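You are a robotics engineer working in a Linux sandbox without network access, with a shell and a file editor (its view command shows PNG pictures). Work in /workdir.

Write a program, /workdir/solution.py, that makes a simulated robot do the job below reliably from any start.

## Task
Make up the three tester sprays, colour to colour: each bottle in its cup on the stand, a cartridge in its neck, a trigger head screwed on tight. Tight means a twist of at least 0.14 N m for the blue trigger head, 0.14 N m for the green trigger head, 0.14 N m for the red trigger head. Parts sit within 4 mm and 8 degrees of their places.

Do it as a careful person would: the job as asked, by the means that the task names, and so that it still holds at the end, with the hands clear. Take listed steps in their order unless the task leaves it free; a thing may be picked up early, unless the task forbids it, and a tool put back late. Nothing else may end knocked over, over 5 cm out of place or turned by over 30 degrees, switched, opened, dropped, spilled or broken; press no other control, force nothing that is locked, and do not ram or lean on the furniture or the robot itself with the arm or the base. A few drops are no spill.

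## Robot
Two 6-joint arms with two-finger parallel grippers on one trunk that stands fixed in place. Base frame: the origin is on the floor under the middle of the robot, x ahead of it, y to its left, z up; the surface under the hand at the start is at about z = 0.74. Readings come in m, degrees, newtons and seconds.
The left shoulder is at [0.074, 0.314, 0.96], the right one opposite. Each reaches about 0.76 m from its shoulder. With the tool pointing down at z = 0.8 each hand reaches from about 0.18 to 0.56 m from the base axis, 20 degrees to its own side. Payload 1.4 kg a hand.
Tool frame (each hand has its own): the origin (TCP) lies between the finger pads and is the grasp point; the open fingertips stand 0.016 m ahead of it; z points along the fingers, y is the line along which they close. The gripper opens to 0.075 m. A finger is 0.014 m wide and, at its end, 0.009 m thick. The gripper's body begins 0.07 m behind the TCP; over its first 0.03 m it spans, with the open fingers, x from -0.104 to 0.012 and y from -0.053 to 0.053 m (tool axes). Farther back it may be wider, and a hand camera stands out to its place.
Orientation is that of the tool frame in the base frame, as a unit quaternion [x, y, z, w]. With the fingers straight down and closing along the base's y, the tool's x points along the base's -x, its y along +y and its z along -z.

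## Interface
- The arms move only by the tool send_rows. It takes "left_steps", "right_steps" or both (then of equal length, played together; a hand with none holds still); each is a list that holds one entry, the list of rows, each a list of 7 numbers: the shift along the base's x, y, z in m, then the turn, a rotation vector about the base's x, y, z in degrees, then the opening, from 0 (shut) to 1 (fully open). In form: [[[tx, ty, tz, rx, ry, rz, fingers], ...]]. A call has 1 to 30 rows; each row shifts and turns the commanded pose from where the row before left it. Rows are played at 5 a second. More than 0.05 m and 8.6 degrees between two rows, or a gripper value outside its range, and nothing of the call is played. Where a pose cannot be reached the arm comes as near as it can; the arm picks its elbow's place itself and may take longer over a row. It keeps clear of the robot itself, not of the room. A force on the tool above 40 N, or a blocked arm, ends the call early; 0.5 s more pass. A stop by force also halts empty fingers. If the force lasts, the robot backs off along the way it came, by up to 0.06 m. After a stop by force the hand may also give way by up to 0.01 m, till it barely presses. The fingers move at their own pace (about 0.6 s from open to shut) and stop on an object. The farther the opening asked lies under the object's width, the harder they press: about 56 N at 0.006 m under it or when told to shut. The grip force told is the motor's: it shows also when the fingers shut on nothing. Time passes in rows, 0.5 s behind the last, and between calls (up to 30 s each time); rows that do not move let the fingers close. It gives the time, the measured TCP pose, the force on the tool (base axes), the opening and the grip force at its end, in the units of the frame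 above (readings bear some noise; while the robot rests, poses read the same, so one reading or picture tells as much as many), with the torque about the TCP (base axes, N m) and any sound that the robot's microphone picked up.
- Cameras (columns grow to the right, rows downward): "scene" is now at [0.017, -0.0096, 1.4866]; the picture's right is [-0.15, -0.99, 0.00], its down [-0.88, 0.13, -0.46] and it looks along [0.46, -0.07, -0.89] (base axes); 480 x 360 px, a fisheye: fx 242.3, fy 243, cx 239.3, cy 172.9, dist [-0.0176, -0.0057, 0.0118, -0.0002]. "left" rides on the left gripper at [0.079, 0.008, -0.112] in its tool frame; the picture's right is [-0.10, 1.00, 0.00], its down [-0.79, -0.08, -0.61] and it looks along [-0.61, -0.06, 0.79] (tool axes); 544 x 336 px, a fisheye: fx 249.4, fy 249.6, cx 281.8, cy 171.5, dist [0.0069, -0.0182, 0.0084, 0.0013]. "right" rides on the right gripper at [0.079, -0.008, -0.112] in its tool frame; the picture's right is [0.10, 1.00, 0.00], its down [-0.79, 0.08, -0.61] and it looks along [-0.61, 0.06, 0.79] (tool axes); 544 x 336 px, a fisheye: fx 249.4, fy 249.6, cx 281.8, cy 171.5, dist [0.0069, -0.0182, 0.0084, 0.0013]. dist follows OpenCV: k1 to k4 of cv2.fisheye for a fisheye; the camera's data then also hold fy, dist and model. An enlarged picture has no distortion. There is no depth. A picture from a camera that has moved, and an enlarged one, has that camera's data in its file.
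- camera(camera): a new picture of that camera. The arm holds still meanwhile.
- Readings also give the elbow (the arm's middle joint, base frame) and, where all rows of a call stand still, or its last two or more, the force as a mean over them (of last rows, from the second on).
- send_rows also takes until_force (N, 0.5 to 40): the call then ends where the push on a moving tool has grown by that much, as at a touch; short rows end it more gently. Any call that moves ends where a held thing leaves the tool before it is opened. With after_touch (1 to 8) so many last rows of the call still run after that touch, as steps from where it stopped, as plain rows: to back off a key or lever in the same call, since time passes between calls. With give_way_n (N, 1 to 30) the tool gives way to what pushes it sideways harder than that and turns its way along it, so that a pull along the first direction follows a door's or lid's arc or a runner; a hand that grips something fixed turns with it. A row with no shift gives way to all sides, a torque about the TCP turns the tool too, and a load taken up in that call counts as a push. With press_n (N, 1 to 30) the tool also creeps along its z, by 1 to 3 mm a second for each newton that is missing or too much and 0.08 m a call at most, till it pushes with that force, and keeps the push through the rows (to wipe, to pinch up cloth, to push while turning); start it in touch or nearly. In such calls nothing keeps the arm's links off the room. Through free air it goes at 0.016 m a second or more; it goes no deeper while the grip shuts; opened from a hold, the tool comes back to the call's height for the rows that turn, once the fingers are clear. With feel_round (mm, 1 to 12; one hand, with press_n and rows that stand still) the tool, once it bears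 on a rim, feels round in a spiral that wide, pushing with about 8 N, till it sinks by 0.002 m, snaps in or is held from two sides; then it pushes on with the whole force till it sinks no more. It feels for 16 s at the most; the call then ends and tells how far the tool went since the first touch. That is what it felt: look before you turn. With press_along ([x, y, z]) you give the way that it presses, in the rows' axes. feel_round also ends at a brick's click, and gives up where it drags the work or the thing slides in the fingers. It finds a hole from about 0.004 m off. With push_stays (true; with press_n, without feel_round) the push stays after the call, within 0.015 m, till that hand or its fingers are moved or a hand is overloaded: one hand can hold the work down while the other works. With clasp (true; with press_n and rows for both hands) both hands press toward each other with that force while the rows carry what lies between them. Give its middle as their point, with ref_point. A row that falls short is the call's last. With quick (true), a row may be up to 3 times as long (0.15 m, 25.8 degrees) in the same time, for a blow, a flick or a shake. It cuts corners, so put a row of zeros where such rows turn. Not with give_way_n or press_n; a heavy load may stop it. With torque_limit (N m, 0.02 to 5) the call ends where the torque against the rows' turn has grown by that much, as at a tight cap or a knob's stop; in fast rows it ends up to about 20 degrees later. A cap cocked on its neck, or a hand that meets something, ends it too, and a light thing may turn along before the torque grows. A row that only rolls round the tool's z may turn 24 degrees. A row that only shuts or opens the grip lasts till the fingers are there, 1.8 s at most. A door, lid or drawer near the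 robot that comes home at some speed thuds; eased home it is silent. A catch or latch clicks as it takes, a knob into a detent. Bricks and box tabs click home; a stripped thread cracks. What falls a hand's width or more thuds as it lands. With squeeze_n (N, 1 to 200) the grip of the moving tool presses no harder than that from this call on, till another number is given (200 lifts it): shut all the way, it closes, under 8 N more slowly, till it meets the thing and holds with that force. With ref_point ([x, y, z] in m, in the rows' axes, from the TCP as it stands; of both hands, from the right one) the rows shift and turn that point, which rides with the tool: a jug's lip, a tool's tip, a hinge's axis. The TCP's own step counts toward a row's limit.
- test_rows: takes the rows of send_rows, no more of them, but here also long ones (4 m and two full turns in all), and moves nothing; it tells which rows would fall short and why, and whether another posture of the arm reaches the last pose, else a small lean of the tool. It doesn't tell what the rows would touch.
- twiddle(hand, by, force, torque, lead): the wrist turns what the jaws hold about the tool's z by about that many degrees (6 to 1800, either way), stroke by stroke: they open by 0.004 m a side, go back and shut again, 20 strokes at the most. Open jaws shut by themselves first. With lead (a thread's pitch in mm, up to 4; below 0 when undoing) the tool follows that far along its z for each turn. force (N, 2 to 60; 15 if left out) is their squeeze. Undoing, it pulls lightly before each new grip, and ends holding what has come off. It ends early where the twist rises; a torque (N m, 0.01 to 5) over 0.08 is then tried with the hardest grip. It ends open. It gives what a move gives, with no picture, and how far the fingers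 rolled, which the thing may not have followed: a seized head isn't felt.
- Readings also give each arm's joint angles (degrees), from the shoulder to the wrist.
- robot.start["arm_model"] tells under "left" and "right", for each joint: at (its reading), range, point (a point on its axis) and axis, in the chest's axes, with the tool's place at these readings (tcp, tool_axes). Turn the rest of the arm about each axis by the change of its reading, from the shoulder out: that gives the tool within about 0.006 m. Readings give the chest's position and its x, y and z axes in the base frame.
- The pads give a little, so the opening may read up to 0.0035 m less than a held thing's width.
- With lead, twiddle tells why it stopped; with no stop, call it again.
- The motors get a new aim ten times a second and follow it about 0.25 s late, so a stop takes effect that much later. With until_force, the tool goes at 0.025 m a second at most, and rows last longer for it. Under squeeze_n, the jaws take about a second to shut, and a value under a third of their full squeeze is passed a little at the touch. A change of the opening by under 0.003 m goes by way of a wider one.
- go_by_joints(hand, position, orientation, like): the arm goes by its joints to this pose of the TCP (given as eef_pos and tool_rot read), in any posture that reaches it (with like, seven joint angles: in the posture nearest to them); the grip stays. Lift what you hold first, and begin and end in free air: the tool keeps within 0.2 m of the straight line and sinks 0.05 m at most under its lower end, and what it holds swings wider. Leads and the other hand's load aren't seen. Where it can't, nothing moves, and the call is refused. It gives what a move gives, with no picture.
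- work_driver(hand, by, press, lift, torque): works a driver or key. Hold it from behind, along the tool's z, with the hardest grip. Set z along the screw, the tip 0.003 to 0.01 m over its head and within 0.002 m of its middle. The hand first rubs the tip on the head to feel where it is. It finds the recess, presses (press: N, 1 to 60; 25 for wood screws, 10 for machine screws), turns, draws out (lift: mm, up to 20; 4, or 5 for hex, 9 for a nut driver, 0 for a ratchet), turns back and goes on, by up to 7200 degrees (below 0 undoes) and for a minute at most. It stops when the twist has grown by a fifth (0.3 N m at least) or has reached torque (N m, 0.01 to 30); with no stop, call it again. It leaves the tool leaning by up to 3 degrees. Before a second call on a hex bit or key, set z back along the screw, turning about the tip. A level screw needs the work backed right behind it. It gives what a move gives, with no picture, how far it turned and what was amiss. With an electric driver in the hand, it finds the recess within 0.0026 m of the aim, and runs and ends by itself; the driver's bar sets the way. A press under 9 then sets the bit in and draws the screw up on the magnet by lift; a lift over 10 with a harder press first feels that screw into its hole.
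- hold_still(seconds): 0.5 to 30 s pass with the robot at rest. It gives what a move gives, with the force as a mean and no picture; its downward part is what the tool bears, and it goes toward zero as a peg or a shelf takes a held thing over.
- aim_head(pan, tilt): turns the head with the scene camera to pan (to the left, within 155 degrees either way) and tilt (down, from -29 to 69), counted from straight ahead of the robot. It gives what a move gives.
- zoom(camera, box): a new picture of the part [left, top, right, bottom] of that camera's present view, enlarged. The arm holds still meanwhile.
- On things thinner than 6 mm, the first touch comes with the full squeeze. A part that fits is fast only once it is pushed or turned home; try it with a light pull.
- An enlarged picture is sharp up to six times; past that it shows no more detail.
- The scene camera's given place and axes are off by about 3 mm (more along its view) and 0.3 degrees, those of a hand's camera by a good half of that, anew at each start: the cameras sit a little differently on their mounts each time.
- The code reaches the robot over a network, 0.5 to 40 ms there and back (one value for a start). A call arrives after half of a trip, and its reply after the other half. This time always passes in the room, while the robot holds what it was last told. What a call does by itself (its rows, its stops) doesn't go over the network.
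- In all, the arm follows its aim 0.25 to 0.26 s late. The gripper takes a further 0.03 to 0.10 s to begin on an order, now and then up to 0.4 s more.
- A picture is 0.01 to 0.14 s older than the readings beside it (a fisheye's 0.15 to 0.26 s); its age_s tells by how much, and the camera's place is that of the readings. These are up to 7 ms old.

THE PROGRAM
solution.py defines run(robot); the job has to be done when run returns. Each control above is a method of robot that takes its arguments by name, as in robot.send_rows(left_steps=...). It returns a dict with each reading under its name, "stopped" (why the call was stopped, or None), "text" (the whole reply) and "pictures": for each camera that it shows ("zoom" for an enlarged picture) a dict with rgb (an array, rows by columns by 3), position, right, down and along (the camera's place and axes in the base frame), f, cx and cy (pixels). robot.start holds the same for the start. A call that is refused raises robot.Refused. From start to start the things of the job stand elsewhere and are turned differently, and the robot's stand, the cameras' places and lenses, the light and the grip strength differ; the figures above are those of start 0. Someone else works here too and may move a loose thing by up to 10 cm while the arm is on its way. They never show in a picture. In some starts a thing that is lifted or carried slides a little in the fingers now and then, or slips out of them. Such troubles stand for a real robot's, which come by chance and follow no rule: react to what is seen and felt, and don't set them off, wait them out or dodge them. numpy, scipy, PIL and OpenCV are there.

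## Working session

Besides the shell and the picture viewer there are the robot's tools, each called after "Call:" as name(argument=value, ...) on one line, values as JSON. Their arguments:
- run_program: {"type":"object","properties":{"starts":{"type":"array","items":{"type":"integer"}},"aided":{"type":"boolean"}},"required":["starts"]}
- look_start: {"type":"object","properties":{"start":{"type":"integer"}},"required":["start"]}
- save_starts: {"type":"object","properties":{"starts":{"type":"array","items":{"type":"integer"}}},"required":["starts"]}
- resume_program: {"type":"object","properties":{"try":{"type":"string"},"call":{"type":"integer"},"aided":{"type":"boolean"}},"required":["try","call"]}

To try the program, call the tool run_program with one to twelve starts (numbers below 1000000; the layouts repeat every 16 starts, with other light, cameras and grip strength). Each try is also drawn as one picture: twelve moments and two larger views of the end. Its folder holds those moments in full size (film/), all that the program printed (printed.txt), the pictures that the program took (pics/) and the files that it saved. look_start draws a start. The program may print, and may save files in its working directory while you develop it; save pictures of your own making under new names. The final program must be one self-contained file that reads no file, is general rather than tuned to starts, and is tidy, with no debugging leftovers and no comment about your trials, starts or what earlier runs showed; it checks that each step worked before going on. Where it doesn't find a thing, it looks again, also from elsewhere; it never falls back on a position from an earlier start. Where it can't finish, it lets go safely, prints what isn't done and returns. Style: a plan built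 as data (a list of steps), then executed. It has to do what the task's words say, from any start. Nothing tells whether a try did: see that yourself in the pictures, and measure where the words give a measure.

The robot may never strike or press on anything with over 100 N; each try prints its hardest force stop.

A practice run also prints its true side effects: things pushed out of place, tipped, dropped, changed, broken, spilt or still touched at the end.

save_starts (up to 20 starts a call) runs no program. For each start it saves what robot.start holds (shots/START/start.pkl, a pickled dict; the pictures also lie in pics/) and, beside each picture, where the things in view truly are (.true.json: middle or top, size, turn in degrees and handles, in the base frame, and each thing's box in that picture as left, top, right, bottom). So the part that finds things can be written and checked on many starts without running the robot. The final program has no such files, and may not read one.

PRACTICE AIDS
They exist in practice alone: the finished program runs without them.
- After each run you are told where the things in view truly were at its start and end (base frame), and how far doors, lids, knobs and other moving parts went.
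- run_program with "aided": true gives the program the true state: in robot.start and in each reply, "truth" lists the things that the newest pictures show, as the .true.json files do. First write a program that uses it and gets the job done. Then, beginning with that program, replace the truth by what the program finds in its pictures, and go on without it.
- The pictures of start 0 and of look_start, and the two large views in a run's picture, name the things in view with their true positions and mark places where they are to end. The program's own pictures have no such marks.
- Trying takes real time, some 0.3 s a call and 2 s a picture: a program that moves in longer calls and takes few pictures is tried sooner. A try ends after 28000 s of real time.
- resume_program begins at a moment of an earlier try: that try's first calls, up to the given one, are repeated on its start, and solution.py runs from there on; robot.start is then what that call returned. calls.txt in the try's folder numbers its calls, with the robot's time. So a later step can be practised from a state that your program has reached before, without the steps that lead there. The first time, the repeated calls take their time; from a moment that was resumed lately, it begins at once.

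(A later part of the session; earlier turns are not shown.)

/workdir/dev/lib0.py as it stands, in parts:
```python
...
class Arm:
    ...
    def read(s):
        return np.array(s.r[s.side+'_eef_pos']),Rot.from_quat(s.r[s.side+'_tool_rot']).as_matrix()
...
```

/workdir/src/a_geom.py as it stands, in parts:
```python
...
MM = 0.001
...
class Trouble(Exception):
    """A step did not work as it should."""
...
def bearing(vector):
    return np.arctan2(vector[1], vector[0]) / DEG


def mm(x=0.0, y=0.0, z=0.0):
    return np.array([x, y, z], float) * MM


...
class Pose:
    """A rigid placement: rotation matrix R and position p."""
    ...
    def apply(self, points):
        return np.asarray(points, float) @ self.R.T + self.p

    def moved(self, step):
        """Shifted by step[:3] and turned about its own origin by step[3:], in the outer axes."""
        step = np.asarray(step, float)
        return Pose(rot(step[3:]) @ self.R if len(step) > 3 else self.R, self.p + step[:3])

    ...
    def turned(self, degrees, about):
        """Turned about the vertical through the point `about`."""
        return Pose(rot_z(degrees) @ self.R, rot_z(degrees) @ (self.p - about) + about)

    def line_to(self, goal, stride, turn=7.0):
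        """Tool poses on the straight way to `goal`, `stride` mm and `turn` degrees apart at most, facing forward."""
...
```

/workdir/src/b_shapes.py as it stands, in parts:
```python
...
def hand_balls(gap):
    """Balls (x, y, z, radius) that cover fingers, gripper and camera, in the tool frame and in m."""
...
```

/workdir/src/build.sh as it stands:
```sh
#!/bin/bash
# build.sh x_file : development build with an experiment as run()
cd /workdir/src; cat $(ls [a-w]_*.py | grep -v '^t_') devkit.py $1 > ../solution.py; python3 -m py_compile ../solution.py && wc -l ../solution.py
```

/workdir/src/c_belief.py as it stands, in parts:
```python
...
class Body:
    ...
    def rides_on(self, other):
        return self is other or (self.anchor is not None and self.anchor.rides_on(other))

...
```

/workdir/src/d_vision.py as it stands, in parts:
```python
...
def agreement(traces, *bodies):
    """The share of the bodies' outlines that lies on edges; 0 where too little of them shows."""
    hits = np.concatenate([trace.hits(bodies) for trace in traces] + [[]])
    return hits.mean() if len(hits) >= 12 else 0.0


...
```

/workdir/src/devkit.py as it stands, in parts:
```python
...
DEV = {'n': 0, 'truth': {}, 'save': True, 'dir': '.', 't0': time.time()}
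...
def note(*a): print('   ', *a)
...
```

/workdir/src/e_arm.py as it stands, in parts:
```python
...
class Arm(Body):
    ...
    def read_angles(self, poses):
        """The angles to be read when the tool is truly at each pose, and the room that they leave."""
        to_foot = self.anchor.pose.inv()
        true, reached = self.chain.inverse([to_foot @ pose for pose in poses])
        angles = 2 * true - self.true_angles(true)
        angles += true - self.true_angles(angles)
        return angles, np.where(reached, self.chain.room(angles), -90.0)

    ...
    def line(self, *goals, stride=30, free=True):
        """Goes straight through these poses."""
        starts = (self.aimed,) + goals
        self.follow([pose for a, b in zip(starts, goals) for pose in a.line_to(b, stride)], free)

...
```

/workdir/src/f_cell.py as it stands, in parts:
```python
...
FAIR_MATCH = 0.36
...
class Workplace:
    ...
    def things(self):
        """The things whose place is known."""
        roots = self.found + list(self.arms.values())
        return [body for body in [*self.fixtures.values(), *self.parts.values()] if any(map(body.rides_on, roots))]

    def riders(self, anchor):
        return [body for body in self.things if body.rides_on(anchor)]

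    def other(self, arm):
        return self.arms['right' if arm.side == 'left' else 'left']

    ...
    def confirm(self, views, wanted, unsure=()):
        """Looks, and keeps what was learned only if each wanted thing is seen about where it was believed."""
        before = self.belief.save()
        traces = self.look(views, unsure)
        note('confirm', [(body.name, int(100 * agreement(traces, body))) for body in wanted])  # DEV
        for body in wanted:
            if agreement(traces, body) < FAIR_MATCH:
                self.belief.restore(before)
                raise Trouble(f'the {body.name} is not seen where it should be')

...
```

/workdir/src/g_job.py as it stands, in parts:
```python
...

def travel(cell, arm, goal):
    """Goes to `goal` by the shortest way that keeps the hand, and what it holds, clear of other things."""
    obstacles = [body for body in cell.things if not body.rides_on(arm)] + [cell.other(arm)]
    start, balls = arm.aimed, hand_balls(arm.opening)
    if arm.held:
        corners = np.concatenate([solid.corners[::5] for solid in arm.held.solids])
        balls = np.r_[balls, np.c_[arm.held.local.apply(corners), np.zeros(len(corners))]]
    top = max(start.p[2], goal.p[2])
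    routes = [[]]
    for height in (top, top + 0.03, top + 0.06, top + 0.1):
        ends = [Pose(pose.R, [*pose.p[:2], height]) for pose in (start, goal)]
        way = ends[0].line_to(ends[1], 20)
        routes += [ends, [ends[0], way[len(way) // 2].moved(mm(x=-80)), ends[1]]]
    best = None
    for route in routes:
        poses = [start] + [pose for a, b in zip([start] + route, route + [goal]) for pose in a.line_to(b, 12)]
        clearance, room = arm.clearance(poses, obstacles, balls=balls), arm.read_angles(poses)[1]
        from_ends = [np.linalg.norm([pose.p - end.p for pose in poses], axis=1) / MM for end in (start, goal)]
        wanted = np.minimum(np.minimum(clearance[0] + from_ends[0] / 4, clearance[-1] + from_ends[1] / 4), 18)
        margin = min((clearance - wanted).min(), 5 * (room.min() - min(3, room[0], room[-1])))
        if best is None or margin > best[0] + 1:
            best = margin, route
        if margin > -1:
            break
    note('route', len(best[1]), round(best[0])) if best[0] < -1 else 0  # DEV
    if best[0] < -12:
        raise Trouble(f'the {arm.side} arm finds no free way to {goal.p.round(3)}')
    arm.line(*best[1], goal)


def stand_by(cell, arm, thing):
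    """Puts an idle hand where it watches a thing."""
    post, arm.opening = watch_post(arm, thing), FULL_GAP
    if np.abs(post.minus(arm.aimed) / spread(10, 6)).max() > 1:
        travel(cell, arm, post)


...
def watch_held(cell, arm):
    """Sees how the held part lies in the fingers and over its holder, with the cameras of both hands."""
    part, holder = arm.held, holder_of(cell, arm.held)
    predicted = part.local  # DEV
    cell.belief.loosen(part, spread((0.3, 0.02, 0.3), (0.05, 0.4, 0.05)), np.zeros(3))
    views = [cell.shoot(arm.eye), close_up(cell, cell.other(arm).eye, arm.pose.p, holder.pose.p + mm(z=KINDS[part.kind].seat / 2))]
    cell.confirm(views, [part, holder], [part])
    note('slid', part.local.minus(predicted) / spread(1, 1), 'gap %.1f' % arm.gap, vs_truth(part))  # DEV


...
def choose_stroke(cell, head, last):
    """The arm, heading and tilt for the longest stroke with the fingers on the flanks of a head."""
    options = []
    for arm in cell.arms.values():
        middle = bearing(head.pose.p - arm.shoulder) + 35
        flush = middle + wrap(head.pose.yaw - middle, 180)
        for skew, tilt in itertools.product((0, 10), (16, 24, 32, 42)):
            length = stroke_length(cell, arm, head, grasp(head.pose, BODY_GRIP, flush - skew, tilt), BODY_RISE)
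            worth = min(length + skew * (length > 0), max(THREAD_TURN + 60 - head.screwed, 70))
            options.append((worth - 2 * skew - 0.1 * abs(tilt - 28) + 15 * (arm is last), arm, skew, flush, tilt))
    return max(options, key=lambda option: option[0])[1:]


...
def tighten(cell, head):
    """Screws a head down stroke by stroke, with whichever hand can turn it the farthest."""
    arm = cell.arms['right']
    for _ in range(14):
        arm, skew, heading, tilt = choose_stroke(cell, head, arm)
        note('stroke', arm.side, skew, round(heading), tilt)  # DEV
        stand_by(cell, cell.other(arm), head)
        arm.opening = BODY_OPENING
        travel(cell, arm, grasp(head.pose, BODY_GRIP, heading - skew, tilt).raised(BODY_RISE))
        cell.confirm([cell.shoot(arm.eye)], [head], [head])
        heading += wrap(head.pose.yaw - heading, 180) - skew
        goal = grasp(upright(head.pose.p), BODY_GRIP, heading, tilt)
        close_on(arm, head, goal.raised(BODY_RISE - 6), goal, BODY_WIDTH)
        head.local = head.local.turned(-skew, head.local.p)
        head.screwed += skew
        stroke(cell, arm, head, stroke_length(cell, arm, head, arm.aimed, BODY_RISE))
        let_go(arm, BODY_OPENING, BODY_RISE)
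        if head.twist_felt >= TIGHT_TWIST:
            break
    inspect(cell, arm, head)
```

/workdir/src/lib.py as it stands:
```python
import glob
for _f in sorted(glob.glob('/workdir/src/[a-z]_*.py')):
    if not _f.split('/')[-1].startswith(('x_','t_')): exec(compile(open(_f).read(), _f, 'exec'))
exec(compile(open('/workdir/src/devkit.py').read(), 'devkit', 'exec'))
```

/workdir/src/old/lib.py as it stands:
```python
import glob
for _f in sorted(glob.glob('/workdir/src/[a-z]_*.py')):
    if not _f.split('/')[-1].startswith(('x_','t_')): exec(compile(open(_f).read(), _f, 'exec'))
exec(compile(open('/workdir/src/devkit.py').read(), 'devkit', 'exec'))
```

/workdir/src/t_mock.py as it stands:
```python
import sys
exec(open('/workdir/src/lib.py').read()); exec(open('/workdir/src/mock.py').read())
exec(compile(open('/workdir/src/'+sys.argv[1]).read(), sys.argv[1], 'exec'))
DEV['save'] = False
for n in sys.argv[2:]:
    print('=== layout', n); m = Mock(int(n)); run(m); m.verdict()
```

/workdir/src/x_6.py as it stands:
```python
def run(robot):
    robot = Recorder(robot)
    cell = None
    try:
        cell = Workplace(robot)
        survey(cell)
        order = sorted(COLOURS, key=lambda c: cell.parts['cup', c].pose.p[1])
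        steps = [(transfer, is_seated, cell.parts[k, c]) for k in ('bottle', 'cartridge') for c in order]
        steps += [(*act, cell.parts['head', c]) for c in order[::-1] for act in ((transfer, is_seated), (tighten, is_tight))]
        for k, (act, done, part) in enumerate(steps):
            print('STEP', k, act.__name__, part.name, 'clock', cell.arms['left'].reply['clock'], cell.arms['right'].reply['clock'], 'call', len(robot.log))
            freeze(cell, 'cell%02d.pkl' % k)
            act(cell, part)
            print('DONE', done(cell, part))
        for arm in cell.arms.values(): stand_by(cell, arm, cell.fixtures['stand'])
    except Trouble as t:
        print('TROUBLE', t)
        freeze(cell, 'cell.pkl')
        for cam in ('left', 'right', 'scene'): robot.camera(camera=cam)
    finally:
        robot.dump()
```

```bash
cd /workdir/src; python3 - <<'EOF'
s=open('g_job.py').read()
a=s.index("def travel("); b=s.index("def stand_by(")
s=s[:a]+'''def detours(arm, start, goal):
    """Ways from one pose to another, as lists of the poses between: straight, over the top, then ever wider ones."""
    yield []
    top = max(start.p[2], goal.p[2])
    for height in (top, top + 0.03):
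        yield [Pose(pose.R, [*pose.p[:2], height]) for pose in (start, goal)]
    random, way = np.random.default_rng(0), [start] + start.line_to(goal, 10, 3)
    for width in np.linspace(0.4, 1.3, 120):
        route = []
        for share in (random.uniform(0, 0.35), random.uniform(0.65, 1)):
            pose = way[round(share * (len(way) - 1))].moved(width * random.uniform(mm(-110, -50, 0), mm(20, 50, 110)))
            route.append(pose.turned(random.uniform(0, 0.6) * (bearing(pose.p - arm.shoulder) - pose.heading), pose.p))
        yield route


def travel(cell, arm, goal):
    """Goes to `goal` by a short way that keeps the hand, and what it holds, clear of other things."""
    obstacles = [body for body in cell.things if not body.rides_on(arm)] + [cell.other(arm)]
    start, balls, best = arm.aimed, hand_balls(arm.opening), (-np.inf, None)
    if arm.held:
        corners = np.concatenate([solid.corners[::5] for solid in arm.held.solids])
        balls = np.r_[balls, np.c_[arm.held.local.apply(corners), np.zeros(len(corners))]]
    for tried, route in enumerate(detours(arm, start, goal)):
        poses = [start] + [pose for a, b in zip([start] + route, route + [goal]) for pose in a.line_to(b, 14)]
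        room = arm.read_angles(poses)[1]
        margin = 5 * (room.min() - min(3, room[0], room[-1]))
        if margin > best[0]:
            clearance = arm.clearance(poses, obstacles, balls=balls)
            from_ends = [np.linalg.norm([pose.p - end.p for pose in poses], axis=1) / MM for end in (start, goal)]
            wanted = np.minimum(np.minimum(clearance[0] + from_ends[0] / 5, clearance[-1] + from_ends[1] / 5), 18)
            best = max(best, (min(margin, (clearance - wanted).min()), route), key=lambda option: option[0])
        if best[0] > -1 - tried / 30:
            break
    note('route', tried, round(best[0])) if tried > 2 else 0  # DEV
    if best[0] < -10:
        raise Trouble(f'the {arm.side} arm finds no free way to {goal.p.round(3)}')
    arm.line(*best[1], goal)


'''+s[b:]
s=s.replace("itertools.product((0, 10), (16, 24, 32, 42))","itertools.product((0, 10), (18, 28, 38, 48, 58))")
s=s.replace("note('stroke', arm.side, skew, round(heading), tilt)","note('stroke', arm.side, skew, round(heading), tilt, 'done', round(head.screwed))")
open('g_job.py','w').write(s)
EOF
cat > runmock.sh <<'EOF'
#!/bin/bash
# runmock.sh x_file layouts...
export OMP_NUM_THREADS=1 OPENBLAS_NUM_THREADS=1; x=$1; shift; cd /workdir/src
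echo "$@" | tr ' ' '\n' | xargs -P2 -I{} sh -c "python3 t_mock.py $x {} > /tmp/m{}.txt 2>&1"
for n in "$@"; do grep -v creep /tmp/m$n.txt | cut -c1-150 | grep -E "${PAT:-===|False|MOCK|TROUBLE|VERD|route|Error|line }" | tail -42; done
EOF
chmod +x runmock.sh; PAT="===|False|MOCK|TROUBLE|VERD|route|Error|line |stroke|head \[" ./runmock.sh x_6.py 4 3
```

```text
=== layout 4
    route 5 13
    grip blue head [11.3  40.   84.51 70.  ]
    route 3 0
    stroke left 0 1 18 done 70
    stroke left 0 56 18 done 195
    route 3 3
    stroke left 0 56 18 done 375
    route 3 4
    grip green head [13.14 35.   93.41 50.  ]
TROUBLE the green bottle is not seen where it should be
VERDICT ['green head', 'red head'] clock 246 calls 119 pics 68
=== layout 3
    grip blue head [  5.74  55.   -76.62  40.  ]
    stroke left 0 -8 38 done 40
    stroke right 0 87 58 done 125
    stroke left 0 -4 38 done 215
    stroke right 0 87 58 done 305
    stroke left 0 -4 38 done 395
    stroke right 0 86 58 done 485
    grip green head [ 11.01  40.   -85.63  40.  ]
    stroke left 0 -24 48 done 65
    stroke right 0 71 48 done 150
    stroke left 0 -29 38 done 250
    stroke right 0 76 48 done 325
    stroke left 0 -29 38 done 430
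    stroke right 0 76 38 done 505
    grip red head [ 16.62  30.   -76.05  60.  ]
    stroke left 0 -34 38 done 85
    stroke right 0 71 18 done 160
    stroke right 0 116 18 done 295
    route 3 4
    stroke right 0 116 28 done 475
    route 3 3
VERDICT ok clock 494 calls 234 pics 93
```

```bash
cd /workdir/src; python3 - <<'EOF'
s=open('f_cell.py').read()
s=s.replace("""        note('confirm', [(body.name, int(100 * agreement(traces, body))) for body in wanted])  # DEV
        for body in wanted:
            if agreement(traces, body) < FAIR_MATCH:""","""        note('confirm', [(body.name, int(100 * agreement(traces, *self.riders(body)))) for body in wanted])  # DEV
        for body in wanted:
            if agreement(traces, *self.riders(body)) < FAIR_MATCH:""")
open('f_cell.py','w').write(s)
s=open('g_job.py').read()
s=s.replace("cell.confirm(views, [part, holder], [part])","cell.confirm(views, [part, cell.fixtures['stand']], [part])")
open('g_job.py','w').write(s)
EOF
./runmock.sh x_6.py 4 10; ./build.sh x_6.py
```

```text
=== layout 4
    route 5 13
    route 3 0
    route 3 3
    route 3 4
TROUBLE the right arm cannot reach [ 0.48 -0.1   1.  ]
VERDICT ['red head'] clock 411 calls 196 pics 89
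=== layout 10
    route 5 0
    route 3 0
VERDICT ok clock 530 calls 256 pics 95
1494 ../solution.py
```

```bash
cd /workdir; ls; ls src runs; wc -l src/*.py; cat src/build.sh src/runmock.sh
```

```text
__pycache__
dev
kin0.py
mont.py
pics
runs
shots
solution.py
src
start0
tab.py
runs:
002_start1
003_start4
004_start4
005_start4
006_start4
006_start7
007_start4
008_start4
009_start4
010_start4
011_start4
012_start4
013_start4

src:
a_geom.py
b_shapes.py
build.sh
c_belief.py
d_vision.py
devkit.py
e_arm.py
f_cell.py
g_job.py
lib.py
mock.py
old
runmock.sh
t_find.py
t_head.py
t_lag.py
t_lag2.py
t_lag3.py
t_mock.py
t_park.py
t_roll.py
t_roll2.py
x_1.py
x_2.py
x_3.py
x_4.py
x_5.py
x_6.py
   131 src/a_geom.py
   139 src/b_shapes.py
    86 src/c_belief.py
   281 src/d_vision.py
    99 src/devkit.py
   250 src/e_arm.py
   129 src/f_cell.py
   358 src/g_job.py
     4 src/lib.py
   148 src/mock.py
    13 src/t_find.py
    17 src/t_head.py
    17 src/t_lag.py
    18 src/t_lag2.py
    19 src/t_lag3.py
     6 src/t_mock.py
     6 src/t_park.py
    21 src/t_roll.py
    14 src/t_roll2.py
    16 src/x_1.py
    27 src/x_2.py
    26 src/x_3.py
    76 src/x_4.py
    25 src/x_5.py
    21 src/x_6.py
  1947 total
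#!/bin/bash
# build.sh x_file : development build with an experiment as run()
cd /workdir/src; cat $(ls [a-w]_*.py | grep -v '^t_') devkit.py $1 > ../solution.py; python3 -m py_compile ../solution.py && wc -l ../solution.py
#!/bin/bash
# runmock.sh x_file layouts...
export OMP_NUM_THREADS=1 OPENBLAS_NUM_THREADS=1; x=$1; shift; cd /workdir/src
echo "$@" | tr ' ' '\n' | xargs -P2 -I{} sh -c "python3 t_mock.py $x {} > /tmp/m{}.txt 2>&1"
for n in "$@"; do grep -v creep /tmp/m$n.txt | cut -c1-150 | grep -E "${PAT:-===|False|MOCK|TROUBLE|VERD|route|Error|line }" | tail -42; done
```

```bash
cd /workdir/src; cat a_geom.py b_shapes.py c_belief.py
```

```text
"""Makes up three tester sprays: bottles into cups, cartridges into necks, trigger heads screwed on.

Known shapes are fitted to the edges in the pictures. One Gaussian belief holds the errors of all
things, cameras and arms together, so every look also calibrates the arm that takes it.
"""
import itertools
from collections import namedtuple

import cv2
import numpy as np
from scipy.linalg import block_diag
from scipy.optimize import nnls
from scipy.spatial import ConvexHull
from scipy.spatial.transform import Rotation

MM = 0.001
DEG = np.pi / 180
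UP = np.array([0.0, 0.0, 1.0])
COUNTER = 0.74
COLOURS = ('blue', 'green', 'red')


class Trouble(Exception):
    """A step did not work as it should."""


# ---------------------------------------------------------------- poses

def unit(v):
    return v / np.maximum(np.linalg.norm(v, axis=-1, keepdims=True), 1e-12)


def rot(vector):
    return Rotation.from_rotvec(vector).as_matrix()


def rot_z(degrees):
    return rot(UP * degrees * DEG)


def rotvec(matrix):
    return Rotation.from_matrix(matrix).as_rotvec()


def wrap(degrees, period=360.0):
    return (degrees + period / 2) % period - period / 2


def bearing(vector):
    return np.arctan2(vector[1], vector[0]) / DEG


def mm(x=0.0, y=0.0, z=0.0):
    return np.array([x, y, z], float) * MM


def spread(shift, turn):
    """Six standard deviations, from mm and degrees (one number for all axes, or three)."""
    return np.r_[np.ones(3) * shift * MM, np.ones(3) * turn * DEG]


def lever(arm):
    """Turns a small motion (shift, turn) of one point into that of the point `arm` farther on."""
    matrix = np.eye(6)
    matrix[:3, 3:] = np.cross(np.eye(3), arm).T
    return matrix


class Pose:
    """A rigid placement: rotation matrix R and position p."""

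    def __init__(self, R=None, p=(0, 0, 0)):
        self.R = np.eye(3) if R is None else np.array(R, float)
        self.p = np.array(p, float)

    def __matmul__(self, other):
        return Pose(self.R @ other.R, self.R @ other.p + self.p)

    def inv(self):
        return Pose(self.R.T, -self.R.T @ self.p)

    def apply(self, points):
        return np.asarray(points, float) @ self.R.T + self.p

    def moved(self, step):
        """Shifted by step[:3] and turned about its own origin by step[3:], in the outer axes."""
        step = np.asarray(step, float)
        return Pose(rot(step[3:]) @ self.R if len(step) > 3 else self.R, self.p + step[:3])

    def raised(self, millimetres):
        return self.moved(mm(z=millimetres))

    def minus(self, other):
        return np.r_[self.p - other.p, rotvec(self.R @ other.R.T)]

    def turned(self, degrees, about):
        """Turned about the vertical through the point `about`."""
        return Pose(rot_z(degrees) @ self.R, rot_z(degrees) @ (self.p - about) + about)

    def line_to(self, goal, stride, turn=7.0):
        """Tool poses on the straight way to `goal`, `stride` mm and `turn` degrees apart at most, facing forward."""
        swing = goal.heading - self.heading
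        step = goal.turned(-swing, goal.p).minus(self)
        angle = np.hypot(swing, np.linalg.norm(step[3:]) / DEG)
        count = int(max(np.linalg.norm(step[:3]) / MM / stride, angle / turn)) + 1
        shares = np.arange(1, count + 1) / count
        return [self.moved(step * share).moved(np.r_[0, 0, 0, 0, 0, swing * share * DEG]) for share in shares]

    @property
    def heading(self):
        """Of a tool: the way that it faces, across the line along which its fingers close."""
        return bearing(np.cross(self.R[:, 1], UP))

    @property
    def yaw(self):
        return bearing([self.R[0, 0] + self.R[1, 1], self.R[1, 0] - self.R[0, 1]])

    @property
    def lean(self):
        return np.arccos(np.clip(self.R[2, 2], -1, 1)) / DEG


def upright(p, yaw=0.0):
    return Pose(rot_z(yaw), p)


def tool_axes(heading, tilt):
    """Fingers leaning `tilt` degrees from straight down toward `heading`, closing level."""
    return rot_z(heading) @ rot([0, (180 - tilt) * DEG, 0])


# ---------------------------------------------------------------- shapes, in mm

RGB = {
    'counter': (180, 170, 150), 'wood': (140, 105, 65), 'plate': (55, 60, 70), 'yellow': (190, 190, 30),
    'red': (165, 35, 30), 'green': (30, 105, 45), 'blue': (35, 70, 150), 'white': (190, 188, 182),
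    'clear red': (165, 65, 65), 'clear green': (65, 120, 70), 'clear blue': (70, 90, 160), 'robot': (40, 40, 40),
}
SHEEN = {'red': 110, 'green': 90, 'blue': 110}

CUP_RIM = 31.7
BOTTLE_TOP = 136.0
FLANGE = 41.5
CARTRIDGE_TOP = 53.0
COLLAR_TOP = 29.4
HEAD_TOP = 67.0
TUBE = 98.0
THREAD_TOP = 126.5
THREAD_PITCH = 3.0
THREAD_TURN = 540.0

SLOTS = {  # kind of part: the fixture that it stands on, and its three places there
    'cup': ('stand', [(x, 5.9, 9) for x in (-118, 0, 118)]),
    'bottle': ('board', [(-38, y, 8) for y in (-90, 0, 90)]),
    'cartridge': ('board', [(50, y, 8) for y in (-90, 0, 90)]),
    'head': ('rack', [(0, y, 112) for y in (-90, 0, 90)]),
}


class Solid:
    """A convex solid of one colour. Only traced solids are fitted; the others merely hide things."""

    def __init__(self, corners, colour, traced=True):
        self.corners = np.asarray(corners, float) * MM
        self.colour, self.traced, self.clear = colour, traced, colour.startswith('clear')
        hull = ConvexHull(self.corners)
        _, first, face = np.unique(hull.equations.round(6) + 0.0, axis=0, return_index=True, return_inverse=True)
        self.planes, face = hull.equations[first], face.ravel()
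        self.edges = np.array([
            (*np.delete(hull.simplices[a], k), face[a], face[b])
            for a in range(len(face)) for k, b in enumerate(hull.neighbors[a]) if a < b and face[a] != face[b]])
        self.centre = (self.corners.min(0) + self.corners.max(0)) / 2
        self.radius = np.linalg.norm(self.corners - self.centre, axis=1).max()

    def outline(self, eye):
        """Edges between faces that look toward the eye and faces that look away."""
        front = self.planes[:, :3] @ eye + self.planes[:, 3] > 0
        return self.edges[front[self.edges[:, 2]] != front[self.edges[:, 3]], :2]

    def distance(self, points):
        return (points @ self.planes[:, :3].T + self.planes[:, 3]).max(-1)

    def depth(self, eye, rays):
        """Distance along each unit ray to the solid, inf where it misses."""
        depth = np.full(len(rays), np.inf)
        to_centre = self.centre - eye
        near = to_centre @ to_centre - np.maximum(rays @ to_centre, 0) ** 2 < self.radius ** 2
        if near.any():
            slope = rays[near] @ self.planes[:, :3].T
            t = -(self.planes[:, :3] @ eye + self.planes[:, 3]) / np.where(np.abs(slope) < 1e-12, 1e-12, slope)
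            enter = np.where(slope < 0, t, -np.inf).max(1)
            leave = np.where(slope >= 0, t, np.inf).min(1)
            depth[near] = np.where((enter < leave) & (enter > 0), enter, np.inf)
        return depth


def box(x, y, z, at=(0, 0)):
    """Corners of a box; each of x, y, z is a range or a half width."""
    x, y, z = (side if isinstance(side, tuple) else (-side, side) for side in (x, y, z))
    return [(at[0] + a, at[1] + b, c) for a in x for b in y for c in z]


def ring(radius, z, at=(0, 0), flats=(0, 0)):
    """Corners of a circle, drawn out to a rounded rectangle by `flats`."""
    angles = (np.arange(28) + 0.5) * 2 * np.pi / 28
    way = np.c_[np.cos(angles), np.sin(angles)]
    return [(*point, z) for point in at + radius * way + np.sign(way) * flats]


def drum(radius, low, high, at=(0, 0)):
    return ring(radius, low, at) + ring(radius, high, at)


def slab(profile, half_width, bevel):
    """Corners of an (x, z) profile drawn out along y, with bevelled edges."""
    profile = np.array(profile, float)
    normal = unit(np.roll(profile, -1, 0) - profile)[:, ::-1] * [1, -1]
    normal *= np.sign(np.sum(normal * (profile.mean(0) - profile)))
    before = np.roll(normal, 1, 0)
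    inner = profile + bevel * (normal + before) / (1 + np.sum(normal * before, 1))[:, None]
    layers = [(inner - bevel * normal, half_width - bevel), (inner - bevel * before, half_width - bevel),
              (inner, half_width)]
    return [(x, y, z) for outline, half in layers for x, z in outline for y in (-half, half)]


def fixture_shape(name):
    if name == 'stand':
        return [Solid(box(160, 55, (0, 9)), 'plate'), Solid(box(150, (-51.1, -31.4), (9, 9.2)), 'yellow')]
    if name == 'board':
        holders = [drum(15, 8, 32, slot[:2]) for slot in SLOTS['cartridge'][1]]
        frames = [box(35, 27, (8, 17), slot[:2]) for slot in SLOTS['bottle'][1]]
        return [Solid(corners, 'wood') for corners in [box(85, 135, (0, 8))] + holders + frames]
    shelves = [box(21.9, 135.6, (top - 5.9, top)) for top in (48.5, 112)]
    posts = [box(21.9, 4, (8, 112), (0, y)) for y in (-131.6, 131.6)]
    return [Solid(corners, 'wood') for corners in [box(60, 140, (0, 7.7))] + shelves + posts]


def part_shape(kind, colour):
    if kind == 'cup':
        wall = [(0, 0), (0, CUP_RIM), (2.4, CUP_RIM), (4.65, CUP_RIM - 7), (4.65, 0)]
        ends = [[(s * (33.3 - d), y, z) for d, z in wall for y in (-25.7, 25.7)] for s in (-1, 1)]
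        sides = [[(x, s * (25.7 - d), z) for d, z in wall for x in (-33.3, 33.3)] for s in (-1, 1)]
        return [Solid(corners, colour) for corners in ends + sides]
    if kind == 'bottle':
        belly = ring(11, 0, flats=(15.9, 8.2)) + ring(11, 95.6, flats=(15.9, 8.2)) + ring(14.5, 115.8)
        return [Solid(corners, 'clear ' + colour) for corners in (belly, drum(13.2, 115.8, BOTTLE_TOP))]
    if kind == 'cartridge':
        return [Solid(drum(12.3, FLANGE, CARTRIDGE_TOP), colour), Solid(drum(9.5, 0, FLANGE), colour)]
    collar = drum(17.2, 0, COLLAR_TOP) + drum(18, 1, COLLAR_TOP - 1)
    body = [(-24.2, 48.6), (-24.2, 53.7), (-9.4, HEAD_TOP), (36, HEAD_TOP), (36, 49.3), (11.9, 40.6), (-19.5, 40.6)]
    trigger = [(x, y, z) for x, z in ((24, 42), (33, 42), (39, 15), (36, 15)) for y in (-5, 5)]
    white = [drum(9, COLLAR_TOP, 40.6), box((36, 47), 7, (49, 63)), trigger, drum(2, -TUBE, 0)]
    return [Solid(collar, colour), Solid(slab(body, 11.8, 1.6), colour)] + [Solid(c, 'white', False) for c in white]


def hand_shape(gap):
    """What the gripper hides in a picture, in its tool frame."""
    finger = [(9, -2, 19), (-9, -2, 19), (0, 9, 19), (15, -2, -72), (15, 34, -72), (-85, -2, -72), (-85, 34, -72)]
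    fingers = [[(x, side * (gap / 2 + y), z) for x, y, z in finger] for side in (-1, 1)]
    return [Solid(corners, 'robot', False) for corners in fingers + [box((-106, 22), 75, (-200, -66))]]


def hand_balls(gap):
    """Balls (x, y, z, radius) that cover fingers, gripper and camera, in the tool frame and in m."""
    finger = [(0, 4, 9, 7), (-4, 7, -8, 11), (-10, 10, -26, 17), (-20, 14, -50, 24), (-55, 14, -55, 22)]
    balls = [(x, side * (gap / 2 + y), z, r) for x, y, z, r in finger for side in (-1, 1)]
    balls += [(x, y, -88, 25) for x in (-10, -45, -85) for y in (-38, 0, 38)]
    return np.array(balls + [(-44, 0, -135, 50), (30, 0, -122, 12), (52, 0, -118, 12), (82, 0, -116, 22)]) * MM


# ---------------------------------------------------------------- what is believed about places

class Body:
    """Solids that move together. `local` is their pose on the `anchor` that they ride on, if any."""

    def __init__(self, name, solids=(), local=None, anchor=None):
        self.name, self.solids, self.local, self.anchor = name, solids, local or Pose(), anchor
        self.slots = None

    @property
    def pose(self):
        return self.local if self.anchor is None else self.anchor.pose @ self.local

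    def rides_on(self, other):
        return self is other or (self.anchor is not None and self.anchor.rides_on(other))

    def twist(self):
        """The body's motion, taken at the base origin, for a unit of each of its own errors."""
        axes = np.eye(3) if self.anchor is None else self.anchor.pose.R
        return lever(-self.pose.p) @ block_diag(axes, axes)

    @property
    def state(self):
        return self.local

    @state.setter
    def state(self, state):
        self.local = state

    def nudge(self, step):
        self.local = self.local.moved(step)


class Belief:
    """One Gaussian over the errors of all bodies."""

    def __init__(self):
        self.bodies, self.cov = [], np.zeros((0, 0))

    def add(self, body, deviations):
        body.slots = np.arange(len(self.cov), len(self.cov) + len(deviations))
        self.bodies.append(body)
        self.cov = block_diag(self.cov, np.diag(np.square(deviations)))
        return body

    def twist(self, body):
        twist = np.zeros((6, len(self.cov)))
        while body is not None:
            twist[:, body.slots] = body.twist()
            body = body.anchor
        return twist

    def doubt(self, body, other, point):
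        """How errors move `body` against `other` at `point`, and the covariance of that motion."""
        twist = lever(point) @ (self.twist(body) - self.twist(other))
        return twist, twist @ self.cov @ twist.T

    def nudge(self, step):
        for body in self.bodies:
            body.nudge(step[body.slots])

    def fade(self, slots, keep, deviations):
        """Keeps only the share `keep` of what is known about these errors."""
        self.cov[slots] *= np.reshape(keep, (-1, 1))
        self.cov[:, slots] *= keep
        self.cov[slots, slots] += (1 - np.square(keep)) * np.square(deviations)

    def loosen(self, body, deviations, pivot=None):
        """The body may have moved by so much, turning about `pivot` (in its anchor's frame)."""
        matrix = lever(np.zeros(3) if pivot is None else body.local.p - pivot)
        self.cov[np.ix_(body.slots, body.slots)] += matrix @ np.diag(np.square(deviations)) @ matrix.T

    def put(self, body, anchor, local, deviations, pivot=None):
        body.anchor, body.local = anchor, local
        self.fade(body.slots, 0.0, 0.0)
        self.loosen(body, deviations, pivot)

    def save(self):
        return self.cov.copy(), [(body.anchor, body.state) for body in self.bodies]

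    def restore(self, saved):
        self.cov = saved[0].copy()
        for body, (anchor, state) in zip(self.bodies, saved[1]):
            body.anchor, body.state = anchor, state
```

```bash
cd /workdir/src; cat d_vision.py
```

```text
# ---------------------------------------------------------------- fitting shapes to pictures

PIXEL_CENTRE = -0.35
LENS_RIM = 1.05
BLOOM = 0.9
FAINTEST_EDGE = 8.0
EDGE_REDUNDANCY = 8.0


def camera_pose(picture):
    axes = np.c_[picture['right'], picture['down'], picture['along']]
    return Pose(Rotation.from_matrix(axes).as_matrix(), picture['position'])


class View:
    """One picture. `eye` is a Body whose pose is the camera's (x right, y down, z along)."""

    def __init__(self, picture, eye, white=None):
        self.eye = eye
        self.f = np.array([picture['f'], picture.get('fy', picture['f'])])
        self.centre = np.array([picture['cx'], picture['cy']]) + PIXEL_CENTRE
        self.dist = picture.get('dist')
        rgb = picture['rgb'].astype(np.float32)
        self.size = np.array(rgb.shape[1::-1])
        self.white = self.counter_colour(rgb) if white is None else white
        self.rgb = rgb * (np.float32(RGB['counter']) / self.white)
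        self.blurs = {}

    @staticmethod
    def counter_colour(rgb):
        """The colour of counter and wall, which fill most of any whole picture."""
        pixels = rgb[::4, ::4].reshape(-1, 3)
        pixels = pixels[pixels.min(1) >= 0.55 * pixels.max(1)]
        light = pixels.sum(1)
        return np.maximum(np.median(pixels[light >= 0.7 * np.percentile(light, 75)], axis=0), 1)

    def pixels_of(self, seen):
        """Pixels of points given in the camera's frame."""
        r = np.maximum(np.hypot(seen[..., 0], seen[..., 1]), 1e-9)
        angle = np.arctan2(r, seen[..., 2])
        if self.dist is None:
            radius = np.tan(np.minimum(angle, 1.5))
        else:
            a2, k = np.minimum(angle, 1.4) ** 2, self.dist
            radius = angle * (1 + a2 * (k[0] + a2 * (k[1] + a2 * (k[2] + a2 * k[3]))))
        return self.centre + self.f * seen[..., :2] * (radius / r)[..., None]

    def project(self, points):
        return self.pixels_of(self.eye.pose.inv().apply(points))

    def inside(self, uv, margin=3):
        ok = np.all((uv > margin) & (uv < self.size - 1 - margin), axis=-1)
        if self.dist is not None:
            ok &= np.linalg.norm((uv - self.centre) / self.f, axis=-1) < LENS_RIM
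        return ok

    def sample(self, uv, sigma):
        if sigma not in self.blurs:
            self.blurs[sigma] = cv2.GaussianBlur(self.rgb, (0, 0), sigma)
        flat = uv.reshape(-1, uv.shape[-2], 2).astype(np.float32)
        colours = cv2.remap(self.blurs[sigma], flat[..., 0], flat[..., 1], cv2.INTER_LINEAR,
                            borderMode=cv2.BORDER_REPLICATE)
        return colours.reshape(*uv.shape[:-1], 3)

    def likeness(self, points, colour):
        """How much the picture has this colour (0 to 1) where it shows each point."""
        def tint(rgb):
            change = np.log((np.asarray(rgb) + 12.0) / (np.array(RGB['counter']) + 12.0))
            return change - 0.7 * change.mean(-1, keepdims=True)

        uv = self.project(points)
        seen, wanted = tint(self.sample(uv, 0.6)), tint(RGB[colour])
        hue = np.clip((unit(seen) @ unit(wanted) - 0.8) / 0.13, 0, 1)
        return hue * np.clip(2 * (seen @ wanted) / (wanted @ wanted) - 0.3, 0, 1) * self.inside(uv)


def cast(bodies, eye, rays):
    """Depth and colour of the first opaque solid on each ray, and depth of the first clear one."""
    depth, colour = np.full(len(rays), np.inf), np.full(len(rays), 'counter', object)
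    veil = np.full(len(rays), np.inf)
    for body in bodies:
        pose = body.pose
        local_eye, local_rays = pose.inv().apply(eye), rays @ pose.R
        for solid in body.solids:
            d = solid.depth(local_eye, local_rays)
            if solid.clear:
                veil = np.minimum(veil, d)
            else:
                colour[d < depth] = solid.colour
                depth = np.minimum(depth, d)
    return depth, colour, veil


class Trace:
    """Points along the visible outlines of bodies in one view, with the colour step expected at each."""

    def __init__(self, view, bodies, scene, spacing=5.0):
        self.view, self.bodies = view, bodies
        eye = view.eye.pose.p
        solids = [(index, solid) for index, body in enumerate(bodies) for solid in body.solids if solid.traced]
        marks = [self.outline_points(solid, bodies[index].pose, spacing) for index, solid in solids]
        source = np.repeat(np.arange(len(solids)), [len(mark) for mark in marks])
        marks = np.concatenate(marks)
        shown = view.inside(view.project(marks[:, 1]))
        source, (local, point, along, out) = source[shown], marks[shown].transpose(1, 0, 2)
        colour = np.array([solid.colour for _, solid in solids], object)[source]
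        clear = np.array([solid.clear for _, solid in solids])[source]
        distance = np.linalg.norm(point - eye, axis=1)
        nudge = out * np.clip(2.0 * distance / view.f[0], 0.4 * MM, 2 * MM)[:, None]
        depth_in, seen_in, veil_in = cast(scene, eye, unit(point - 0.5 * nudge - eye))
        depth_out, seen_out, veil_out = cast(scene, eye, unit(point + nudge - eye))
        near = distance - 4 * MM
        keep = (np.minimum(depth_out, veil_out) > near) & (seen_out != colour) & (seen_out != 'robot')
        keep &= np.where(clear, (depth_in > near) & (veil_out >= depth_out), (seen_in == colour) & (veil_in > near))
        self.owner = np.array([index for index, _ in solids])[source][keep]
        self.source = source[keep]  # DEV
        self.local, self.noise = local[keep], np.hypot(0.35, 0.25 * MM * view.f[0] / distance[keep])
        step = [np.subtract(RGB[a], RGB[b]) + SHEEN.get(a, 0) * np.array([[0], [0.5], [1]])
                for a, b in zip(colour[keep], seen_out[keep])]
        self.step = unit(np.reshape(step, (-1, 3, 3)))
        point, along, out = point[keep], along[keep], out[keep]
        uv = view.project(point)
        self.normal = unit(view.project(point + along * 1e-4) - uv)[:, ::-1] * [1, -1]
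        self.normal *= np.sign(np.sum(self.normal * (view.project(point + out * 1e-4) - uv), 1))[:, None]
        self.found, self.target = np.zeros(len(uv), bool), np.zeros(len(uv))

    def outline_points(self, solid, pose, spacing):
        """For each point: its place on the body and in the room, the way along the outline and out of it."""
        eye = pose.inv().apply(self.view.eye.pose.p)
        a, b = solid.corners[solid.outline(eye).T]
        gap = max(1.2 * MM, spacing * np.linalg.norm(solid.centre - eye) / self.view.f[0])
        length = np.linalg.norm(np.cross(b - a, unit(a - eye)), axis=1)
        marks = np.arange(gap / 2, length.sum(), gap)
        edge = np.minimum(np.searchsorted(np.cumsum(length), marks), len(length) - 1)
        share = (np.cumsum(length)[edge] - marks) / length[edge]
        local = a[edge] + (b - a)[edge] * share[:, None]
        along = unit(b - a)[edge]
        out = unit(np.cross(along, local - eye))
        out *= np.sign(np.sum(out * (local - solid.corners.mean(0)), 1))[:, None]
        return np.stack([local, pose.apply(local), along @ pose.R.T, out @ pose.R.T], 1)

    def points(self):
        points = np.zeros_like(self.local)
        for index, body in enumerate(self.bodies):
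            points[self.owner == index] = body.pose.apply(self.local[self.owner == index])
        return points

    def strength(self, uv, sigma):
        """How clearly the expected colour step shows at pixels uv[point, k]."""
        across = self.normal[:, None] * sigma
        change = self.view.sample(uv - across, sigma) - self.view.sample(uv + across, sigma)
        size = np.linalg.norm(change, axis=-1)
        likeness = (change @ self.step.transpose(0, 2, 1)).max(-1) / (size + 1e-6)
        return size * np.clip(2 * likeness - 0.4, 0, 1) * self.view.inside(uv, 2)

    def scores(self, steps, pivot, sigma):
        """How well the points would meet edges after each trial step (shift, and turn about `pivot`)."""
        points, to_camera, scores = self.points() - pivot, self.view.eye.pose.inv(), []
        for chunk in np.array_split(steps, 1 + len(steps) * len(points) // 200000):
            moved = (points @ rot(chunk[:, 3:]).transpose(0, 2, 1)).transpose(1, 0, 2) + pivot + chunk[:, :3]
            strength = self.strength(self.view.pixels_of(to_camera.apply(moved)), sigma)
            scores.append(np.mean(strength / (strength + 25), 0))
        return np.concatenate(scores)

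    def match(self, reach):
        """Finds the nearest good edge across each point, within `reach` pixels."""
        offsets = np.arange(-np.ceil(reach) - 1, np.ceil(reach) + 1.1, 0.5)
        uv = self.view.project(self.points())
        strength = self.strength(uv[:, None] + self.normal[:, None] * offsets[:, None], 0.8)
        left, middle, right = strength[:, :-2], strength[:, 1:-1], strength[:, 2:]
        merit = np.sqrt(middle) * np.exp(-(offsets[1:-1] / reach) ** 2)
        merit[(middle < left) | (middle < right) | (middle < FAINTEST_EDGE)] = 0
        rows, best = np.arange(len(uv)), merit.argmax(1)
        left, middle, right = left[rows, best], middle[rows, best], right[rows, best]
        self.found = merit[rows, best] > 0
        offset = self.found * (offsets[1:-1][best] + (left - right) / np.minimum(left - 2 * middle + right, -1e-6) / 4)
        sides = uv[:, None] + self.normal[:, None] * (offset[:, None] + [-2, 2])[..., None]
        inner, outer = self.view.sample(sides, 0.8).sum(-1).T
        self.target = np.sum(uv * self.normal, 1) + offset - BLOOM * (inner - outer) / (inner + outer + 1)

    def linearise(self):
        """Each point's miss in pixels, and how it changes with its body's motion at the base origin."""
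        points = self.points()
        across = np.sum(self.view.project(points + 1e-5 * np.eye(4)[:, None, 1:]) * self.normal, -1)
        slope = ((across[1:] - across[0]) / 1e-5).T
        return self.target - across[0], np.c_[slope, np.cross(points, slope)]

    def hits(self, bodies):
        """For each outline point of these bodies, whether it lies on an edge."""
        chosen = np.array([body in bodies for body in self.bodies])[self.owner]
        return (self.found & (np.abs(self.linearise()[0]) < 0.5 + 2 * self.noise))[chosen]


def agreement(traces, *bodies):
    """The share of the bodies' outlines that lies on edges; 0 where too little of them shows."""
    hits = np.concatenate([trace.hits(bodies) for trace in traces] + [[]])
    return hits.mean() if len(hits) >= 12 else 0.0


def search(belief, views, bodies, scene):
    """Coarsely aligns bodies that move together, by trying out poses that the belief allows."""
    traces = [trace for trace in (Trace(view, bodies, scene, 9.0) for view in views) if len(trace.local) >= 6]
    step = np.zeros(len(belief.cov))
    if not traces:
        return step
    pivot = traces[0].points().mean(0)
    twist, cov = belief.doubt(bodies[0], traces[0].view.eye, pivot)
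    slope = traces[0].linearise()[1] @ lever(-pivot)
    pixels = np.sqrt(np.mean(np.sum(slope @ cov * slope, 1)))
    if pixels < 2:
        return step
    root = np.linalg.cholesky(cov + 1e-14 * np.eye(6))
    random = np.random.default_rng(0)
    best, width = np.zeros((1, 6)), 1.3
    for count in (int(np.clip(30 * pixels ** 2, 600, 6000)), 1200, 800, 500):
        draws = np.r_[best, best[random.integers(len(best), size=count)] + width * random.normal(size=(count, 6))]
        sigma = float(np.clip(np.round(pixels * width / 4), 1, 4))
        scores = np.average([trace.scores(draws @ root.T, pivot, sigma) for trace in traces], 0,
                            [len(trace.local) for trace in traces])
        best = draws[np.argsort(0.002 * np.sum(draws ** 2, 1) - scores)[:max(3, count // 150)]]
        width /= 2.5
    step = belief.cov @ twist.T @ np.linalg.solve(root.T, best[0])
    belief.nudge(step)
    return step


def fit(belief, views, bodies, scene, searches, reaches=(6, 4, 3, 2)):
    """Updates the belief till the outlines of `bodies` agree with the pictures, after coarse (views, bodies) searches."""
    moved = sum(search(belief, *task, scene) for task in searches) + np.zeros(len(belief.cov))
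    for reach in reaches:
        traces = [trace for trace in (Trace(view, bodies, scene) for view in views) if len(trace.local)]
        for trace in traces:
            trace.match(reach * (trace.view.f[0] / 250) ** 0.5)
        for tolerance in (2 * reach, reach, reach / 2):
            twists = np.array([belief.twist(body) for body in bodies])
            normal, pull = np.zeros_like(belief.cov), np.zeros(len(belief.cov))
            for trace in traces:
                miss, slope = trace.linearise()
                jacobian = np.einsum('nk,nkj->nj', slope, (twists - belief.twist(trace.view.eye))[trace.owner])
                weight = trace.found / (1 + (miss / trace.noise / max(1.5, tolerance)) ** 2) ** 2
                weight /= trace.noise ** 2 * EDGE_REDUNDANCY
                normal += jacobian.T @ (jacobian * weight[:, None])
                pull += jacobian.T @ (miss * weight)
            gain = np.eye(len(pull)) + belief.cov @ normal
            step = np.linalg.solve(gain, belief.cov @ pull - moved)
            belief.nudge(step)
            moved += step
    cov = np.linalg.solve(gain, belief.cov)
    belief.cov = (cov + cov.T) / 2
    return traces


def find_fixture(view, name):
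    """The likeliest poses of a fixture anywhere on the counter, by its colours and those of its parts."""
    cell, yaws = 0.008, np.arange(-180, 180, 6)
    grid = np.stack(np.meshgrid(np.arange(0.1, 0.9, cell), np.arange(-0.8, 0.8, cell), COUNTER, indexing='ij'), -1)[:, :, 0]

    def support(points, colour):
        total = np.zeros((len(yaws), *grid.shape[:2]), np.float32)
        for point in points:
            seen = view.likeness(grid + UP * point[2], colour).astype(np.float32)
            for layer, (x, y, _) in zip(total, rot(np.outer(yaws * DEG, UP)) @ point / cell):
                layer += cv2.warpAffine(seen, np.float32([[1, 0, -y], [0, 1, -x]]), seen.shape[::-1])
        return np.log(total / len(points) + 0.25)

    scores = sum(support(solid.centre + (solid.corners[1::2] - solid.centre) * [0.8, 0.8, 1], solid.colour)
                 for solid in fixture_shape(name)[:2] if len(solid.corners) == 8)
    for kind, (fixture, slots) in SLOTS.items():
        if fixture == name:
            shapes = [[solid for solid in part_shape(kind, colour) if solid.traced] for colour in COLOURS]
            table = [[support([mm(*slot) + solid.centre for solid in shape], shape[0].colour) for shape in shapes]
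                     for slot in slots]
            scores += np.max([sum(row[k] for row, k in zip(table, order)) for order in itertools.permutations(range(3))], 0)
    poses = []
    for _ in range(3):
        k, i, j = np.unravel_index(scores.argmax(), scores.shape)
        poses.append(upright(grid[i, j], yaws[k]))
        scores[np.abs(wrap(yaws - yaws[k])) < 40, max(i - 4, 0):i + 5, max(j - 4, 0):j + 5] = -np.inf
    return poses
```

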